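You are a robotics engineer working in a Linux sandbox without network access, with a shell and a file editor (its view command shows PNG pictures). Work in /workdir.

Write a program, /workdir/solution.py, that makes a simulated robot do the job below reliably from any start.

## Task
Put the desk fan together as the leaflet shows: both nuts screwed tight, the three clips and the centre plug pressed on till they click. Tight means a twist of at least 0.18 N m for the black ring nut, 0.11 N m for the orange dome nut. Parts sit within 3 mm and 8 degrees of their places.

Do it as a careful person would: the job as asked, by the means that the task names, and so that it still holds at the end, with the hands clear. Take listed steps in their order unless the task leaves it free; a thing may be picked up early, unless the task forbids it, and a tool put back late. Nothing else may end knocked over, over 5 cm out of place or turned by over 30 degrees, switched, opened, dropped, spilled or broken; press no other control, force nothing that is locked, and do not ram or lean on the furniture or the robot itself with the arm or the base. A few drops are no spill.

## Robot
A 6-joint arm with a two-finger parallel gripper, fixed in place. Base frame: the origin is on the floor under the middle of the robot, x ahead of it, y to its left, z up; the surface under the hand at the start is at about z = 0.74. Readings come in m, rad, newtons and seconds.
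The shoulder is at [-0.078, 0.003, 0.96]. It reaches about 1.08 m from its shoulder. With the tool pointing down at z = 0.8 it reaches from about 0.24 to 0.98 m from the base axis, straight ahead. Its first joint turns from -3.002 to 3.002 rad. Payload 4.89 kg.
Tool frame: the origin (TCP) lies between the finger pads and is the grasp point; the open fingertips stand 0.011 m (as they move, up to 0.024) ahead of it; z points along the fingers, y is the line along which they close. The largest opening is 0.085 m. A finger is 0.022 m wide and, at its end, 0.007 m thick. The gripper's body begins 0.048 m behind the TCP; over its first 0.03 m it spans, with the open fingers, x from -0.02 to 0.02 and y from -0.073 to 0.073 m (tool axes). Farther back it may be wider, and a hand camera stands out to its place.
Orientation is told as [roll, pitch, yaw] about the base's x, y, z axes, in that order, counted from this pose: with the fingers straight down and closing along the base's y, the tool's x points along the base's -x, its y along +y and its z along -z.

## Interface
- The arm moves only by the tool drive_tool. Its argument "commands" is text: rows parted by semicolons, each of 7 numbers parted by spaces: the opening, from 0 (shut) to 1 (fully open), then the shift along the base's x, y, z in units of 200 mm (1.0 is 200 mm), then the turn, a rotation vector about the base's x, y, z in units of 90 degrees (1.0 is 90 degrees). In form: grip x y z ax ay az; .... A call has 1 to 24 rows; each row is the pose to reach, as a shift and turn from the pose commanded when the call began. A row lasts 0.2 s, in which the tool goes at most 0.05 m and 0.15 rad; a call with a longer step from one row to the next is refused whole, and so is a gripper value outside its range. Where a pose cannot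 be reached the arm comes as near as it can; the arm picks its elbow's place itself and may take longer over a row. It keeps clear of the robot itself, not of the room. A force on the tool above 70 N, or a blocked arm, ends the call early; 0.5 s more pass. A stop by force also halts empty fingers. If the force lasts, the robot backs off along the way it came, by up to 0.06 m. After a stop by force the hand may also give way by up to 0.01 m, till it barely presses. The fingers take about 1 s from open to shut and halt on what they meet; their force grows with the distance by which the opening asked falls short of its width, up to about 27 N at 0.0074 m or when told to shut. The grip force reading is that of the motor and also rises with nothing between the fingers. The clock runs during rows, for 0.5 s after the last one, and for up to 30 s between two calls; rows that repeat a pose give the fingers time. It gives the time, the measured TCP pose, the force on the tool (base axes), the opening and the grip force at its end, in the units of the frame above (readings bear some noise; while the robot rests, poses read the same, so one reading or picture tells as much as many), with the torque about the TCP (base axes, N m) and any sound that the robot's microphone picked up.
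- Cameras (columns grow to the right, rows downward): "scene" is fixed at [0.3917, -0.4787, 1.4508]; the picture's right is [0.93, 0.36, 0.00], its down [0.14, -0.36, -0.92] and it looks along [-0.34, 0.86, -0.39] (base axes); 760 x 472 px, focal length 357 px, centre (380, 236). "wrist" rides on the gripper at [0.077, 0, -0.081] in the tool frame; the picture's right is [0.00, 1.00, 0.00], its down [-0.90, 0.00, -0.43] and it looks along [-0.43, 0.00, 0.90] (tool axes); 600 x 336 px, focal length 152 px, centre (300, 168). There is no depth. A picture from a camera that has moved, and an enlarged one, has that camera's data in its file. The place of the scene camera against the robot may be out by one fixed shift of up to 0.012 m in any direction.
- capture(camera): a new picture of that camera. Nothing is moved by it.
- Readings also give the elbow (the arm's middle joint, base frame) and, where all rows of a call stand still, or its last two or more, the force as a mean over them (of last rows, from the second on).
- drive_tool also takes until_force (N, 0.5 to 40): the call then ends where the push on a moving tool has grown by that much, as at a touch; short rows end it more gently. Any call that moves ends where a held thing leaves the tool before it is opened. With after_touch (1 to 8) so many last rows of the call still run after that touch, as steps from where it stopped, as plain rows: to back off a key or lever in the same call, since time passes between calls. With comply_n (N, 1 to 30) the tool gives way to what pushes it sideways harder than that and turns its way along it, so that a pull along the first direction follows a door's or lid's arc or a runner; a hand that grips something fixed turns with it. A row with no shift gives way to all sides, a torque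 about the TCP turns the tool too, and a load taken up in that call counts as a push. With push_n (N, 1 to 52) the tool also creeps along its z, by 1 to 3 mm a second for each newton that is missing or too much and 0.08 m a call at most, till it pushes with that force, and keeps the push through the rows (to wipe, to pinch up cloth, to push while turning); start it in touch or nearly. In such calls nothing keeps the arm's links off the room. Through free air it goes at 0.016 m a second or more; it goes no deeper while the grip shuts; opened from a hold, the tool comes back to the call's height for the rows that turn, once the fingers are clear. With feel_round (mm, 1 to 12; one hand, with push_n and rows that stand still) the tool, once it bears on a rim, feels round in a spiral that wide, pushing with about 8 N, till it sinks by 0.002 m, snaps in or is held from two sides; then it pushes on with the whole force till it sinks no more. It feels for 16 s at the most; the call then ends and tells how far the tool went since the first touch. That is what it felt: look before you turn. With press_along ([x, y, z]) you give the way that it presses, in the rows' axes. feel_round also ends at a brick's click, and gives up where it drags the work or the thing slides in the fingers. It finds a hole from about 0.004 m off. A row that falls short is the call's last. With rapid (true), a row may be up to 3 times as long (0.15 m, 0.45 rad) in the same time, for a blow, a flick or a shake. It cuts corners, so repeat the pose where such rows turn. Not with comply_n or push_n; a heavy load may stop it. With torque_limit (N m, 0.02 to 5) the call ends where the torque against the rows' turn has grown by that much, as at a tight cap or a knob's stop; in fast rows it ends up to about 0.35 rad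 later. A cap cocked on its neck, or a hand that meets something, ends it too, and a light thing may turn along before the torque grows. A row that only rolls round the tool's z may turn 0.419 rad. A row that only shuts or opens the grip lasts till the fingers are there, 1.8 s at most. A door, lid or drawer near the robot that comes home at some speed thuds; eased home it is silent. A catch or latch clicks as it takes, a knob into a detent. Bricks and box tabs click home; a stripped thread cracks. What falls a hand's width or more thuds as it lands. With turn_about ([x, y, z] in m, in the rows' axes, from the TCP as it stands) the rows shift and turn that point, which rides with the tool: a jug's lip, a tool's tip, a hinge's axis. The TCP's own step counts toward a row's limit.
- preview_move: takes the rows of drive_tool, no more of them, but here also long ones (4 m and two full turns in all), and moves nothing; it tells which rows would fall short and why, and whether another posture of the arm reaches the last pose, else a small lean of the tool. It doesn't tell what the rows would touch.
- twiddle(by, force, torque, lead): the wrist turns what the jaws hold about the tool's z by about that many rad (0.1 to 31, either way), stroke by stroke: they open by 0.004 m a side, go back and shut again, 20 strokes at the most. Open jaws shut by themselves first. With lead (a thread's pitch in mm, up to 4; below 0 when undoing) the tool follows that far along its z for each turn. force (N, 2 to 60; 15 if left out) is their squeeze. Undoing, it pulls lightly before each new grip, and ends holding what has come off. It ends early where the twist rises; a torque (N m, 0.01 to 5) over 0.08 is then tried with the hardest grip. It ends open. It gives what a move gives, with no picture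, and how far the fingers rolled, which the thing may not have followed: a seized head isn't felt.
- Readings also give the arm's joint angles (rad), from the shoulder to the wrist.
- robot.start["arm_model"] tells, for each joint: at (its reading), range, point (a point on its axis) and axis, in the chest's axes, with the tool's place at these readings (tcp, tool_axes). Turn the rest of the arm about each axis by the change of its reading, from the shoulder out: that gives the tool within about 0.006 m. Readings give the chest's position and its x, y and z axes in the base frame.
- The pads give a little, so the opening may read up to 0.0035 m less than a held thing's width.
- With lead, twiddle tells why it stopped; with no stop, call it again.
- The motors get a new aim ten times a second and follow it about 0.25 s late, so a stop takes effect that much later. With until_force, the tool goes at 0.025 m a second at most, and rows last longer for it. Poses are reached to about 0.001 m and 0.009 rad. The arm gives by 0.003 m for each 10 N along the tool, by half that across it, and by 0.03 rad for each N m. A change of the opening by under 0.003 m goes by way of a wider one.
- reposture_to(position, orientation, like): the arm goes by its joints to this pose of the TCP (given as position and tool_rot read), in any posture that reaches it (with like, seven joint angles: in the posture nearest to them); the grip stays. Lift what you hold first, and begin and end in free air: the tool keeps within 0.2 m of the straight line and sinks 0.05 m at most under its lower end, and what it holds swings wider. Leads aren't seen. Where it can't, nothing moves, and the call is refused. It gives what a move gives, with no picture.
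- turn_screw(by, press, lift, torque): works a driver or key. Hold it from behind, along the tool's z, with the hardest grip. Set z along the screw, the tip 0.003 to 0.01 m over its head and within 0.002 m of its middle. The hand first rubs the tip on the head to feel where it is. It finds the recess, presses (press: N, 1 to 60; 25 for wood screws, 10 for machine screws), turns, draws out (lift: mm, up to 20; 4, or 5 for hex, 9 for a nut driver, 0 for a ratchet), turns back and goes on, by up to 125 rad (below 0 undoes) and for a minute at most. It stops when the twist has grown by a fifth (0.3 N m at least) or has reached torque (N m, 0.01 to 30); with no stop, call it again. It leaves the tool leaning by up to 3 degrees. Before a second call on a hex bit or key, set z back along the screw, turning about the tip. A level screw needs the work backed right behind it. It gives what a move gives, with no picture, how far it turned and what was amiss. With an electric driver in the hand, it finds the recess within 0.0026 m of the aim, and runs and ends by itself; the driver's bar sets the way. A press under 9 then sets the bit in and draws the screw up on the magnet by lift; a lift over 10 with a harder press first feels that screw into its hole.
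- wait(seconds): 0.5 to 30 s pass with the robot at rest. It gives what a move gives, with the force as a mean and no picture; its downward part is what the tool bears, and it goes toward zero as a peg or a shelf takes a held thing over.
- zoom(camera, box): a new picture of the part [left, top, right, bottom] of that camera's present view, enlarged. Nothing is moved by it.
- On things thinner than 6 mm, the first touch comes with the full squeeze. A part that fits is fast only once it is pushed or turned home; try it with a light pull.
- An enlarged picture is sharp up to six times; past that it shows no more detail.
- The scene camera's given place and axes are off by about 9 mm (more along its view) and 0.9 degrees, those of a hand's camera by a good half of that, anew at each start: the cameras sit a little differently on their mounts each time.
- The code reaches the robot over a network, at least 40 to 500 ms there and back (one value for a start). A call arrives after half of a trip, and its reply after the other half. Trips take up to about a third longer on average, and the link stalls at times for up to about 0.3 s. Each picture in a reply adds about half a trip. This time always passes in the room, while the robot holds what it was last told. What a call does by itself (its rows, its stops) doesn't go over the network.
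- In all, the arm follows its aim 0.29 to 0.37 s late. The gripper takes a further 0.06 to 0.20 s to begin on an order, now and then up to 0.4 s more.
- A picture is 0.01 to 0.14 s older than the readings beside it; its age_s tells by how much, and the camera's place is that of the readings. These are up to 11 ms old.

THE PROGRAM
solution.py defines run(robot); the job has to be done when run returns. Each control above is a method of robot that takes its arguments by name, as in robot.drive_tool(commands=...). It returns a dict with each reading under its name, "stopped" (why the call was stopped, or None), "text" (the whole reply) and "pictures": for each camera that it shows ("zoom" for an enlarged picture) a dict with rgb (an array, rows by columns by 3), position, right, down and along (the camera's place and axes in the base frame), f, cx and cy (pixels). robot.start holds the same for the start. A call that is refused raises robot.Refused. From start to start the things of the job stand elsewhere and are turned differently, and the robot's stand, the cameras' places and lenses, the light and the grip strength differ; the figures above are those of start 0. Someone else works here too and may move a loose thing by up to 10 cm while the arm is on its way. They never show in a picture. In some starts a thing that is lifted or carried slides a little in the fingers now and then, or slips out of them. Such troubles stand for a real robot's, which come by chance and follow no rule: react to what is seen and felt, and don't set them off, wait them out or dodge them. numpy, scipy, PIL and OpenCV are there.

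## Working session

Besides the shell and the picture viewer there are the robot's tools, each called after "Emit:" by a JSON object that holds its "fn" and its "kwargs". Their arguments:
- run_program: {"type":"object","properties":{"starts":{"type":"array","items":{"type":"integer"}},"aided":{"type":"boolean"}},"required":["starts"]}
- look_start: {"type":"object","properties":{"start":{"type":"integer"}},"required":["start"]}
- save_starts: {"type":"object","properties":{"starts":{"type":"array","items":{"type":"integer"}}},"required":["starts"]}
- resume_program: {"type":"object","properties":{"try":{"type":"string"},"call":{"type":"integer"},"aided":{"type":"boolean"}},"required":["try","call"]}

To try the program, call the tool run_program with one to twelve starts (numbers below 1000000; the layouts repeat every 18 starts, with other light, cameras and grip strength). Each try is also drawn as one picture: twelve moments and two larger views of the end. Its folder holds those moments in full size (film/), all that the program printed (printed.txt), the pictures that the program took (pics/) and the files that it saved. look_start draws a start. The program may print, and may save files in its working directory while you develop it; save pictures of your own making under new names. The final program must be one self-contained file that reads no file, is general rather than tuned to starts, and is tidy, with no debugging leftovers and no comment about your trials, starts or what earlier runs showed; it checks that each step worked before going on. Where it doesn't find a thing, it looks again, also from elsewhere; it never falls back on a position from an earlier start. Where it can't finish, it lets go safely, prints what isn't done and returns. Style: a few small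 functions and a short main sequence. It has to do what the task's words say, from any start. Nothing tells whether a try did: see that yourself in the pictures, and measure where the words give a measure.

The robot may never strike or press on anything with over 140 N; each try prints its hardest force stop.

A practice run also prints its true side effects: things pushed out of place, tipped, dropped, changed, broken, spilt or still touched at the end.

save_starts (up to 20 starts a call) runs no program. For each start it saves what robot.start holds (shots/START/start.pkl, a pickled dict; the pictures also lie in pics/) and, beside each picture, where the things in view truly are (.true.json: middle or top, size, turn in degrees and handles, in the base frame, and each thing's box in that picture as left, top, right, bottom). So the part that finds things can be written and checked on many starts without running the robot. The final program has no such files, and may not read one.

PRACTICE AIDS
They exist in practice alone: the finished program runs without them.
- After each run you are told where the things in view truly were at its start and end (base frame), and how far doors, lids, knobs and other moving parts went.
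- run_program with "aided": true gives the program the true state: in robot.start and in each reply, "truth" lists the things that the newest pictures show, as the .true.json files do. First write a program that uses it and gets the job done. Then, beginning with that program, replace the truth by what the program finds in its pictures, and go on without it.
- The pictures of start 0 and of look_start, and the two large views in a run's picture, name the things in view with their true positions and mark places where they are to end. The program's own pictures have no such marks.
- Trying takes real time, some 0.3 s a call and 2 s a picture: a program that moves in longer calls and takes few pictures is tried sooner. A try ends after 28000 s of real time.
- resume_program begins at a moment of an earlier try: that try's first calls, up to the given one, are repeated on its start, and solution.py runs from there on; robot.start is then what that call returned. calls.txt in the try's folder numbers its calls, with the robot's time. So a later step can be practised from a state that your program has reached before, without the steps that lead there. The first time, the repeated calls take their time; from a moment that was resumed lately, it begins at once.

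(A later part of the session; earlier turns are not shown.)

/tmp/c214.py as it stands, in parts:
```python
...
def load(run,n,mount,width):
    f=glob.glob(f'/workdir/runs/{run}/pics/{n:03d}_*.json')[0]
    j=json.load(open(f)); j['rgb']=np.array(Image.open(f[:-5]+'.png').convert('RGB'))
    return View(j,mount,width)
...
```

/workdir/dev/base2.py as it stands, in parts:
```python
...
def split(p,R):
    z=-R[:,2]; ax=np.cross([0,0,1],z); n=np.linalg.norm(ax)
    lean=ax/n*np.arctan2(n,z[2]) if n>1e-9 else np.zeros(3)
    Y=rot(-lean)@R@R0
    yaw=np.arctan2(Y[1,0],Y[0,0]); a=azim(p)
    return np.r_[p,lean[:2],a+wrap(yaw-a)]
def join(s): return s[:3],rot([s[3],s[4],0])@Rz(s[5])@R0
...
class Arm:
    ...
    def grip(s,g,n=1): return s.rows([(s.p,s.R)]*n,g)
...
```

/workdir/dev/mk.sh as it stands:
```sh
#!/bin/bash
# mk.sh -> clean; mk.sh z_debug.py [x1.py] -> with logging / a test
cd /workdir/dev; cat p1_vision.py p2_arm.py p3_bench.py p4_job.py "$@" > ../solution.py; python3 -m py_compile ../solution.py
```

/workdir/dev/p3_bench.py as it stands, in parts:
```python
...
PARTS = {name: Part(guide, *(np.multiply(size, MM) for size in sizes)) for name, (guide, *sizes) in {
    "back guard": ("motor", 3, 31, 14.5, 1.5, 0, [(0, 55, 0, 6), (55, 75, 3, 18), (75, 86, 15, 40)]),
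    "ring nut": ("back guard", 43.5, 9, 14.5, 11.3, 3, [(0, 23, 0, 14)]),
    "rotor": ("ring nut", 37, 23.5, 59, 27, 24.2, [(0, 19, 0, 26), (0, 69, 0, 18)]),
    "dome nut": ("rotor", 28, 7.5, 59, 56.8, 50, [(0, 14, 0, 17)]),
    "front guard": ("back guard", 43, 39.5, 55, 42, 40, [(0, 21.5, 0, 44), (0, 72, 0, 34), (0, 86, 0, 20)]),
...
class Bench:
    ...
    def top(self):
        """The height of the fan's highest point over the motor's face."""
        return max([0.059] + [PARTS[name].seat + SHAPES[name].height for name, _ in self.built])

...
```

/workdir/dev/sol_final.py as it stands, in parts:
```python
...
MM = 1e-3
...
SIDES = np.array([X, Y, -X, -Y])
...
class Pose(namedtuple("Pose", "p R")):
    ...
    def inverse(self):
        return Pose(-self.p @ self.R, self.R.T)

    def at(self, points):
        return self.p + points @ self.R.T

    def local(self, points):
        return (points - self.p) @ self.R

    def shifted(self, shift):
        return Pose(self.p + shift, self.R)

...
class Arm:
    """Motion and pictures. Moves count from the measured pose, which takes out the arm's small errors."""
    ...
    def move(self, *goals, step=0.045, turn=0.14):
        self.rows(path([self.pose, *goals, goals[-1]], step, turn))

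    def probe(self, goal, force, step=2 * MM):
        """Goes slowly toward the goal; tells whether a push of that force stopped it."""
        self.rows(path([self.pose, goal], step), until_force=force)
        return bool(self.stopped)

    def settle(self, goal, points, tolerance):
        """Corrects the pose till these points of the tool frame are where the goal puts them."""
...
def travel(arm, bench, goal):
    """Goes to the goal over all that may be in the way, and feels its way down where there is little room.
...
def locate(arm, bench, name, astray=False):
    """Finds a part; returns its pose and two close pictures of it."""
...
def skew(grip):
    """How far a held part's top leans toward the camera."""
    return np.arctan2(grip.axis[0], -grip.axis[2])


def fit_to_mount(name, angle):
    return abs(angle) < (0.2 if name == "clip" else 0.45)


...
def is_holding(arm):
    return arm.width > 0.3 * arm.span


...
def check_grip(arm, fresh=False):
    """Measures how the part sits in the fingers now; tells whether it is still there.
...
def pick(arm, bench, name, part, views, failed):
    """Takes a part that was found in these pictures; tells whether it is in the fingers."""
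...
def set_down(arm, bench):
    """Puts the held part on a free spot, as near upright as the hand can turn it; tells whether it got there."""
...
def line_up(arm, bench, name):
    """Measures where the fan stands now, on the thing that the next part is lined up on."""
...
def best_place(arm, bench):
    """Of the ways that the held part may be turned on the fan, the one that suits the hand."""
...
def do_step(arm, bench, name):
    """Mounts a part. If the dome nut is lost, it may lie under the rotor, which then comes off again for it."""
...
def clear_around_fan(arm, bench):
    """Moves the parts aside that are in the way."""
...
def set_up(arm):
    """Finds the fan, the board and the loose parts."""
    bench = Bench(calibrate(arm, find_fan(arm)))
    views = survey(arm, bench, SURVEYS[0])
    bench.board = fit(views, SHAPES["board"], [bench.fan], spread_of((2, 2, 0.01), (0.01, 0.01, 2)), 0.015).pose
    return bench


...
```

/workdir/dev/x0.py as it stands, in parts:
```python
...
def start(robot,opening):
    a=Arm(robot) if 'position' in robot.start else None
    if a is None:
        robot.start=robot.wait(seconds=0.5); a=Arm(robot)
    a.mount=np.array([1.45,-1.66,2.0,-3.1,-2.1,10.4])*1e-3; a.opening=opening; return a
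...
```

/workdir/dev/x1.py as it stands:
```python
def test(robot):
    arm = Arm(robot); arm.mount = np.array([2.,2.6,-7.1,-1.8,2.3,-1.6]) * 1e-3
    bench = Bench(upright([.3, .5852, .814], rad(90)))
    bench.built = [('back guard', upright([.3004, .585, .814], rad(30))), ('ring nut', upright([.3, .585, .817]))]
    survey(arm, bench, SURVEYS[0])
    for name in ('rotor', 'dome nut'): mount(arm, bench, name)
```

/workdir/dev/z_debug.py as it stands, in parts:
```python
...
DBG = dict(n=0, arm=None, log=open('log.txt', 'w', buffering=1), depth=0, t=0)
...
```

```bash
cd /workdir; ls runs/039_start224; cat runs/039_start224/printed.txt; head -5 runs/039_start224/calls.txt; wc -l runs/039_start224/calls.txt; cat dev/seq2.py; sed -n 296,445p dev/p4_job.py
```

```text
calls.txt
film
film.png
pics
printed.txt
solution.py
Not every click was heard, though the clips and the plug were seen home and pressed again.
The fan is put together.
1 3.1 s drive_tool
2 3.3 s capture
3 6.2 s drive_tool
4 6.4 s capture
5 6.7 s zoom
532 runs/039_start224/calls.txt
import json,glob,os,sys
run=sys.argv[1]; a,b=float(sys.argv[2]),float(sys.argv[3])
pics=sorted(glob.glob(run+'/pics/*.json'),key=lambda f:int(os.path.basename(f).split('_')[0]))
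calls=[l.split() for l in open(run+'/calls.txt')]
pc=[c for c in calls if c[3] in('zoom','capture')]
m=dict(zip([c[0] for c in pc],pics[len(pics)-len(pc):]))
out=[];t0=0
for c in calls:
    t=float(c[1])
    if a<=t<=b:
        if c[0] in m:
            j=json.load(open(m[c[0]])); q=[j['position'][i]+0.12*j['along'][i] for i in range(3)]
            out.append('[%s %.0fs %s %d %d z%.1f]\n'%(c[0],t,os.path.basename(m[c[0]])[:-5],1000*q[0],1000*q[1],1000*j['position'][2]-81.4))
        else: out.append('%.1f'%(t-t0))
    t0=t
print(' '.join(out))
    height, leans = (PARTS["back guard"].waist, (0, 0.2, -0.2)) if part.axis[2] > 0 else (6 * MM, [np.pi - CAMERA_DOWN])
    for way, side, lean in product(rad([45, 75, 165, 195, 285, 315]), (1, -1), leans):
        place = part @ upright(0.0839 * heading(way) + height * Z, way + side * np.pi / 2)
        yield 3 * abs(lean), place @ Pose(0 * Z, rot(lean * Y) @ DOWN) @ upright((BITE - fingertip(RIM)) * Z)


def hub_grasps(part):
    """Grasps on the short end of an overturned rotor's hub, between the blades, leaning so as to turn it over."""
    for way in rad(np.arange(6, 360, 72)):
        place = part @ upright(0 * Z, way) @ Pose(0 * Z, rot((np.pi - CAMERA_DOWN) * Y) @ DOWN)
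        yield 0, place @ upright([-3 * MM, 0, 4.5 * MM - fingertip(PARTS["rotor"].width)])


def waist_grasps(name, part):
    """Grasps across a round part. One that leans far from its axis means setting it down and taking it anew."""
    spec, level = PARTS[name], unit(np.cross(Z, part.axis + 1e-6 * X))
    part = Pose(part.at(spec.waist * Z), np.array([np.cross(level, part.axis), level, part.axis]).T)
    for lean in rad([0, 8, -8, 16, -16, 24, -24, 35, 48, 60, 70, 78, 90, -90, 105, -105, 120, 135, 152, 165, 180]):
        direct = fit_to_mount(name, lean)
        cost = 2 * abs(lean) if direct else 2.5 + 4 * max(lean - CAMERA_UP - 0.3, 0) + 6 * (lean < -CAMERA_DOWN)
        liked = 3 if name == "clip" or not direct else 0
        for roll in rad(np.arange(0, 360, 10)):
            place = part @ Pose(0 * Z, rot(roll * Z) @ rot(lean * Y) @ DOWN)
            slant, uneven = between(-place.axis, Z), abs(place.R[2, 1])
            if slant < CAMERA_UP + 0.05 and uneven < 0.4:
                for aside in (liked, 6.5, -3.5, -6.5):
                    for bite, extra in ((BITE, 0), (1.5 * MM, 0.7)):
                        yield (cost + slant ** 2 + uneven + extra + 0.15 * abs(aside - liked),
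                               place @ upright([aside * MM, 0, bite - fingertip(spec.width)]))


def before(grasp):
    """Where the hand waits before a grasp."""
    return grasp @ upright(-(0.028 + 0.06 * between(-grasp.axis, Z) ** 2) * Z)


def plan_grasp(bench, name, part, failed):
    """The best grasp that has room and is unlike those that failed, the opening to go in with, and the part's width."""
    blocks, overturned = bench.fixed() + bench.loose(name, part.p), name in HUBS and part.axis[2] < 0
    if name == "back guard" or name == "front guard" and overturned:
        grasps, width = rim_grasps(part), RIM
    else:
        grasps, width = hub_grasps(part) if overturned else waist_grasps(name, part), PARTS[name].width
    options = [(cost + 0.15 * abs(posture(tool)[1]) + extra, (tool, width + play, width)) for cost, tool in grasps
               if reachable(tool) for play, extra in ((0.012, 0), (0.007, 0.3))]

    def penalty(option):
        tool, balls = option[0], np.r_[gripper_balls(option[1]), gripper_balls(width)[:16]]
        way_in = [in_reach(before(tool).shifted(rise * Z)) for rise in (0, 0.04, 0.08)]
        likeness = [np.linalg.norm(rotvec(tool.R @ old.R.T)) for old in failed if np.linalg.norm(old.p - tool.p) < 0.03]
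        return (6 * crowding(room(blocks, [tool], balls), 0.009) + 6 * crowding(room(blocks, way_in, balls), 0.006)
                + 3 * crowding(room(bench.floor(), [tool], balls), 0.003)
                + 6 * crowding(arm_room(blocks + bench.floor(), [tool] + way_in), 0.02)
                + sum(6 * crowding(angle, 0.8) for angle in likeness))

    return cheapest(options, penalty)


def is_holding(arm):
    return arm.width > 0.3 * arm.span


def has_dropped(arm):
    """Whether the fingers have lost their part; if so it is told."""
    if not is_holding(arm):
        print(f"The {arm.held} slipped out of the fingers.")
    return not is_holding(arm)


def check_grip(arm, fresh=False):
    """Measures how the part sits in the fingers now; tells whether it is still there.

    One picture tells little of a small part's distance, so it counts as unmoved unless the picture says otherwise.
    """
    name, shape = arm.held, SHAPES[arm.held]
    if abs(arm.width - arm.span) > min(0.005, 0.7 * arm.span):
        return False
    view = look_at(arm, name, (arm.pose @ arm.grip).at(shape.middle), 0.022)
    guess, axes = view.tool @ arm.grip, view.tool.R
    if arm.span > RIM:
        guess = guess.shifted(-arm.grip.at(PARTS[name].waist * Z)[1] * axes[:, 1])
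    slides = [guess.shifted(axes @ [x, 0, z] * MM) for x in (0, -5, 5) for z in (0, -5, 5)]
    if shape.symmetry:
        turns = [0.1 * Z, -0.1 * Z] + [angle * axes[:, 1] for angle in rad(np.arange(-90, 91, 10))]
        slides += [guess.turned(rot(turn), view.tool.at(0.018 * Z)) for turn in turns]
        found = fit_part([view], name, slides, spread_of(8, 8), 0.006)
    else:
        swivel = 10 if shape.radius > shape.height else 0.3
        found = fit([view], shape, slides, spread_of((5, 0.2, 5), (0.5, swivel, 1), axes), 0.003)
        unmoved = spread_of((0.3 if fresh else 0.03, 0.2, 0.01), (0.5, 0.15, 1), axes)
        steady = fit([view], shape, [guess], unmoved, 0.001)
        found = steady if steady.score > min(0.5, 0.8 * found.score) else found
    if found.score <= 0.3:
        return False
    former, arm.grip = arm.grip, view.tool.inverse() @ found.pose
    if not fresh and np.linalg.norm(arm.grip.at(shape.middle) - former.at(shape.middle)) > 0.003:
        print(f"The {name} shifted in the fingers.")
    return True


def let_go(arm, retreat=0.026):
    """Opens a little and draws back."""
    arm.held = None
    arm.fingers(arm.span + 0.012)
    arm.move(in_reach((arm.pose @ upright(-retreat * Z)).shifted(0.012 * Z)), step=0.015)


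def lift(arm, bench):
    """Lifts the held part, off the fan straight up; tells whether it came. A large part must miss the guard's tabs."""
    offset = (arm.pose @ arm.grip).p - bench.fan.p
    on_fan, outward = offset[2] > -0.03, offset * [1, 1, 0]
    if arm.probe(arm.pose.shifted((0.004 + on_fan * max(bench.top() - offset[2], 0)) * Z), 3):
        return False
    goal = before(arm.pose)
    if bench.built and arm.held in HUBS and not on_fan:
        goal = goal.shifted(np.clip(0.13 + SHAPES[arm.held].radius - np.linalg.norm(outward), 0, 0.07) * unit(outward))
    arm.move(in_reach(goal), step=0.01)
    return not has_dropped(arm)


def pick(arm, bench, name, part, views, failed):
    """Takes a part that was found in these pictures; tells whether it is in the fingers."""
    shape, waist = SHAPES[name], PARTS[name].waist * Z
    grasp, opening, arm.span = plan_grasp(bench, name, part, failed)
    arm.set_opening(opening)
    travel(arm, bench, in_reach(before(grasp)))
    start = arm.pose
    found = fit(views + [look_at(arm, name, part.at(shape.middle))], shape, [part], spread_of(2, 3), 0.002)
    if found.score < 0.25:
        return False
    grasp = grasp.shifted(found.pose.at(waist) - part.at(waist))
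    if not arm.probe(grasp, 3, 3 * MM):
        arm.settle(grasp, fingertip(opening) * Z[None], 1.1 * MM)
    arm.held, arm.grip = name, arm.pose.inverse() @ levelled(name, found.pose)
    if np.linalg.norm(arm.pose.p - grasp.p) < 0.003:
        arm.fingers(0)
        arm.grip = arm.pose.inverse() @ levelled(name, found.pose)
        if check_grip(arm, fresh=True) and lift(arm, bench):
            bench.forget(name, part.at(shape.middle))
            return True
    failed.append(grasp)
    arm.held = None
    arm.fingers(opening)
    arm.move(start, step=0.015)
    return False


def free_spots(arm, bench):
    """Places on the board or table for the held part, with costs; the way there should lead over no guard."""
    radius, blocks = SHAPES[arm.held].radius, bench.fixed() + bench.loose(None, arm.pose.p)
```

```bash
cd /workdir; grep -h "heard" runs/*/log.txt | sed 's/.*heard/heard/' | cut -c1-90 | sed 's/[0-9.]\+/N/g' | sort | uniq -c | sort -rn | head -30
```

```text
    171 heard: snap
    150 heard: snap / stopped in row N: the force on the tool changed by as much as was asked; th
     11 heard: thud
      8 heard: thud / stopped in row N: the held thing left the tool; the commanded pose is now t
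      2 heard: snap / stops so far: N, the hardest at N N / stopped in row N: the force on the t
      2 heard: snap / stops so far: N, the hardest at N N
      1 heard: pop
```

```bash
cd /workdir; awk '$1>=440 && $1<=482' runs/039_start224/calls.txt | tr '\n' ';'; echo; python3 dev/seq2.py runs/039_start224 0 5000 | tail -48; grep -l "heard: pop" runs/*/log.txt; grep -n -B8 -A6 "heard: pop" runs/*/log.txt | cut -c1-220
```

```text
440 926.2 s drive_tool;441 927.5 s drive_tool;442 927.7 s zoom;443 929.5 s drive_tool;444 931.1 s drive_tool;445 937.1 s drive_tool;446 939.3 s drive_tool;447 939.5 s zoom;448 942.4 s drive_tool;449 943.3 s drive_tool;450 947.3 s drive_tool;451 948.6 s drive_tool;452 950.2 s drive_tool;453 953.1 s drive_tool;454 953.2 s zoom;455 956.1 s drive_tool;456 956.2 s zoom;457 960.8 s drive_tool;458 961.0 s capture;459 963.7 s drive_tool;460 963.9 s zoom;461 968.7 s drive_tool;462 968.9 s zoom;463 978.8 s drive_tool;464 978.9 s zoom;465 982.0 s drive_tool;466 983.5 s drive_tool;467 983.7 s zoom;468 985.6 s drive_tool;469 987.1 s drive_tool;470 992.9 s drive_tool;471 993.0 s zoom;472 995.9 s drive_tool;473 996.9 s drive_tool;474 997.9 s drive_tool;475 998.8 s drive_tool;476 999.8 s drive_tool;477 1004.1 s drive_tool;478 1005.5 s drive_tool;479 1007.1 s drive_tool;480 1009.4 s drive_tool;481 1009.6 s zoom;482 1012.4 s drive_tool;
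 2.1 [356 752s 401_zoom 277 584 z951.6]
 3.0 [358 755s 404_wrist 459 660 z910.1]
 2.3 [360 758s 406_zoom 455 660 z913.2]
 5.6 [362 763s 408_zoom 498 643 z912.1]
 11.3 [364 775s 410_zoom 458 637 z838.3]
 3.0 1.4 [367 779s 413_zoom 458 637 z809.3]
 2.5 1.8 4.0 [371 788s 417_zoom 304 558 z950.2]
 2.8 2.9 [374 794s 420_zoom 305 560 z911.8]
 2.6 1.6 1.9 [378 800s 425_zoom 303 558 z953.6]
 2.2 [380 802s 427_zoom 303 558 z968.2]
 4.4 [382 807s 429_wrist 667 408 z822.7]
 2.1 [384 809s 431_zoom 663 410 z824.5]
 4.5 [386 814s 433_zoom 632 435 z823.2]
 7.8 [388 822s 435_zoom 636 420 z795.5]
 3.0 1.6 [391 826s 438_zoom 635 419 z769.3]
 1.7 1.6 5.2 [395 835s 442_zoom 293 459 z937.7]
 2.7 0.9 4.0 [399 843s 447_zoom 293 459 z887.3]
 3.0 2.0 1.4 [403 849s 451_zoom 293 459 z900.5]
 1.3 1.0 1.0 0.9 1.0 4.2 [410 859s 458_zoom 294 459 z885.7]
 2.7 2.0 1.3 [414 865s 462_zoom 293 460 z901.0]
 1.3 3.9 [417 870s 465_zoom 293 459 z885.6]
 2.7 1.5 1.4 1.7 1.6 2.0 1.0 5.7 1.2 1.2 2.4 [429 893s 478_zoom 290 462 z928.6]
 2.8 [431 896s 480_zoom 296 557 z967.9]
 5.9 [433 902s 482_wrist 778 545 z796.6]
 3.7 [435 906s 484_zoom 762 562 z811.7]
 5.4 [437 911s 486_zoom 800 556 z801.0]
 11.4 [439 923s 488_zoom 754 568 z785.2]
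 3.3 1.3 [442 928s 491_zoom 757 570 z755.0]
 1.8 1.6 6.0 2.2 [447 940s 497_zoom 407 643 z925.3]
 2.9 0.9 4.0 1.3 1.6 2.9 [454 953s 504_zoom 408 637 z930.5]
 2.9 [456 956s 506_zoom 322 592 z967.5]
 4.6 [458 961s 508_wrist 651 533 z834.1]
 2.7 [460 964s 510_zoom 649 533 z836.3]
 4.8 [462 969s 512_zoom 620 507 z835.8]
 9.9 [464 979s 514_zoom 601 518 z808.8]
 3.1 1.5 [467 984s 517_zoom 601 518 z780.3]
 1.9 1.5 5.8 [471 993s 522_zoom 195 650 z937.3]
 2.9 1.0 1.0 0.9 1.0 4.3 1.4 1.6 2.3 [481 1010s 532_zoom 198 651 z928.1]
 2.8 [483 1013s 534_zoom 279 600 z968.9]
 4.7 [485 1018s 536_wrist 670 537 z848.4]
 2.4 [487 1020s 538_zoom 672 539 z848.9]
 5.0 [489 1025s 540_zoom 678 499 z848.5]
 8.8 [491 1034s 542_zoom 669 511 z813.8]
 3.0 2.0 [494 1039s 546_zoom 668 510 z783.7]
 2.0 1.6 5.2 [498 1048s 550_zoom 287 561 z942.4]
 1.6 1.0 1.0 0.9 1.0 2.6 [505 1056s 557_zoom 287 562 z925.6]
 4.0 1.6 1.5 2.2 [510 1066s 562_zoom 287 562 z964.4]
 2.7 1.0 5.5 1.2 1.2 5.1 1.0 5.6 1.3 1.2 6.7 3.0 1.0 5.6 1.5 1.2 4.1 1.0 5.6 1.3 1.2 1.3
runs/017_start50/log.txt
runs/017_start50/log.txt-273-  584    < check_grip True w 0.0143 [-3.1 -1.  30.9] skew -4.9
runs/017_start50/log.txt-274-  595    > check_grip
runs/017_start50/log.txt-275-  595     fit clip [101] 0.66 p[ 489.6 -194.9  857.9] tilt[0. 0.] yaw48.6  0.3s
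runs/017_start50/log.txt-276-  595     fit clip [101] 0.70 p[ 490.2 -195.   857.3] tilt[0. 0.] yaw48.5  0.0s
runs/017_start50/log.txt-277-  595    < check_grip True w 0.0143 [-3.  -1.  30.9] skew -5.2
runs/017_start50/log.txt-278-  598    ! p[ 483.7 -194.6  886. ] lean[ 0. -5.] yaw-2 w 0.0143 heard: snap
runs/017_start50/log.txt-279-  598   < insert True
runs/017_start50/log.txt-280-  598   > let_go
runs/017_start50/log.txt:281:  600    ! p[ 484.5 -194.6  886.9] lean[ 0. -5.] yaw-2 w 0.0264 heard: pop
runs/017_start50/log.txt-282-  602   > confirm clip
runs/017_start50/log.txt-283-  605    fit clip [102] 0.74 p[ 488.7 -195.1  857.7] tilt[-1.   2.4] yaw-1.5  0.1s
runs/017_start50/log.txt-284-  605   < confirm True
runs/017_start50/log.txt-285-  605  > mount clip
runs/017_start50/log.txt-286-  605   > line_up clip
runs/017_start50/log.txt-287-  608    fit front guard [103] 0.59 p[ 585.4 -197.9  854.2] tilt[ 0.1 -0.2] yaw58.5  0.1s
```

```bash
cd /workdir
cat > dev/xclip.py <<'EOF'
import numpy as np, time
def run(robot):
    state = dict(r=robot.start)
    def show(tag, r):
        state['r'] = r
        known = ('t:','position','tool_rot','wrist_force','torque:','gripper_width','grasp_force','joint','elbow','chest')
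        extra = ' / '.join(l[:60] for l in r['text'].split('\n') if l and not l.startswith(known))
        print(tag, r.get('t'), np.round(np.array(r['position'])*1e3,1), r['wrist_force'], r['gripper_width'], extra)
    def go(tag, dz, step=1.0, g=0, **o):
        n = int(abs(dz)/step)+1
        rows = '; '.join(f'{g} 0 0 {dz*(k+1)/n/200:.6f} 0 0 0' for k in range(n))
        show(tag, robot.drive_tool(commands=rows, **o))
    def zoom():
        r = robot.zoom(camera='wrist', box=[225,126,375,210]); print('zoom:', r['text'][:150].replace('\n',' | '))
    show('start', robot.start); z0 = robot.start['position'][2]*1e3
    zoom()
    for force in (4, 7, 10):
        go('down', 885.3-2.5 - state['r']['position'][2]*1e3, until_force=force)
        zoom(); time.sleep(0.3)
        go('push', 885.3-8.5 - state['r']['position'][2]*1e3, until_force=22)
        go('pull', 5, until_force=2.5)
        go('up', 900 - state['r']['position'][2]*1e3, step=10)
        zoom()
        if state['r']['gripper_width'] < 0.005: break
        go('near', z0 - state['r']['position'][2]*1e3, step=5)
EOF
cp dev/xclip.py solution.py; python3 - <<'EOF'
import json,glob
for n in ('442','447','451','458','465'):
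    f=glob.glob(f'/workdir/runs/039_start224/pics/{n}_*.json')[0]; j=json.load(open(f)); print(n,j['position'])
EOF
grep -n "PARTS = " -A12 dev/p3_bench.py
```

```text
442 [0.2885, 0.4082, 1.0191]
447 [0.2884, 0.4073, 0.9687]
451 [0.2876, 0.406, 0.9819]
458 [0.2889, 0.4057, 0.9671]
465 [0.2902, 0.4053, 0.967]
17:PARTS = {name: Part(guide, *(np.multiply(size, MM) for size in sizes)) for name, (guide, *sizes) in {
18-    "back guard": ("motor", 3, 31, 14.5, 1.5, 0, [(0, 55, 0, 6), (55, 75, 3, 18), (75, 86, 15, 40)]),
19-    "ring nut": ("back guard", 43.5, 9, 14.5, 11.3, 3, [(0, 23, 0, 14)]),
20-    "rotor": ("ring nut", 37, 23.5, 59, 27, 24.2, [(0, 19, 0, 26), (0, 69, 0, 18)]),
21-    "dome nut": ("rotor", 28, 7.5, 59, 56.8, 50, [(0, 14, 0, 17)]),
22-    "front guard": ("back guard", 43, 39.5, 55, 42, 40, [(0, 21.5, 0, 44), (0, 72, 0, 34), (0, 86, 0, 20)]),
23-    "clip": ("front guard", 14.3, 8.5, 55, 50, 44.6, [(0, 7.5, 0, 16)]),
24-    "plug": ("front guard", 39, 15, 83.5, 80, 74.3, [(0, 19.5, 0, 22)])}.items()}
25-THREADS = {"ring nut": (1.5 * MM, 0.26), "dome nut": (1.25 * MM, 0.17)}  # pitch, and the twist to tighten it with
26-CLICKING = ("clip", "plug")
27-RIM = PARTS["back guard"].width
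28-TABLE_TOP = 0.74
29-TABLE, BOARD = -0.074, -0.062  # from the motor's face
```

Emit:
{"fn": "resume_program", "kwargs": {"try": "039_start224", "call": 397}}

```text
start 224: the program crashed; ended at 824 s after 2 calls; force stops 0; side effects: none; picture: runs/040_start224/film.png
truly, at the start (base frame, m): back guard middle [0.088, 0.662, 0.779], turned 20.0 degrees; blue rotor middle [-0.116, 0.494, 0.765], turned -178.0 degrees; front guard middle [0.476, 0.663, 0.774], turned 177.0 degrees; black ring nut middle [0.072, 0.486, 0.759], turned 83.0 degrees; orange dome nut middle [0.336, 0.425, 0.749], turned -135.0 degrees; teal stud clip middle [0.659, 0.434, 0.748], turned -168.0 degrees; teal stud clip middle [0.625, 0.533, 0.76], turned -57.0 degrees; teal stud clip middle [0.78, 0.584, 0.748], turned -139.0 degrees; teal centre plug middle [0.689, 0.524, 0.763], turned 135.0 degrees; red t-shirt middle [-0.164, 0.892, 0.774]; fan body middle [0.3, 0.635, 0.812], turned 0.0 degrees
truly, at the end (base frame, m): back guard middle [0.301, 0.575, 0.841], turned 1.0 degrees; blue rotor middle [0.297, 0.581, 0.851], turned 142.0 degrees; front guard middle [0.476, 0.663, 0.774], turned 177.0 degrees; orange dome nut middle [0.355, 0.367, 0.753], turned -57.0 degrees; teal stud clip middle [0.659, 0.434, 0.748], turned -168.0 degrees; teal stud clip middle [0.625, 0.533, 0.76], turned -57.0 degrees; teal stud clip middle [0.78, 0.584, 0.748], turned -139.0 degrees; teal centre plug middle [0.689, 0.524, 0.763], turned 135.0 degrees; fan body middle [0.3, 0.633, 0.812], turned 1.0 degrees; fan kit board middle [0.3, 0.62, 0.772], turned 0.0 degrees; fan leaflet middle [0.3, 0.897, 0.873], turned 0.0 degrees
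start 823.6 [288.7 477.  916.9] [0.0, 0.0, 0.5] 0.0 
zoom: 4.00 times; it has an f, cx and cy of its own
Traceback (most recent call last):
  File "solution.py", line 18, in run
    go('down', 885.3-2.5 - state['r']['position'][2]*1e3, until_force=force)
    ~~^^^^^^^^^^^^^^^^^^^^^^^^^^^^^^^^^^^^^^^^^^^^^^^^^^^^^^^^^^^^^^^^^^^^^^
  File "solution.py", line 12, in go
    show(tag, robot.drive_tool(commands=rows, **o))
              ~~~~~~~~~~~~~~~~^^^^^^^^^^^^^^^^^^^^
Refused: the rows must be a list of 1 to 24 entries
```

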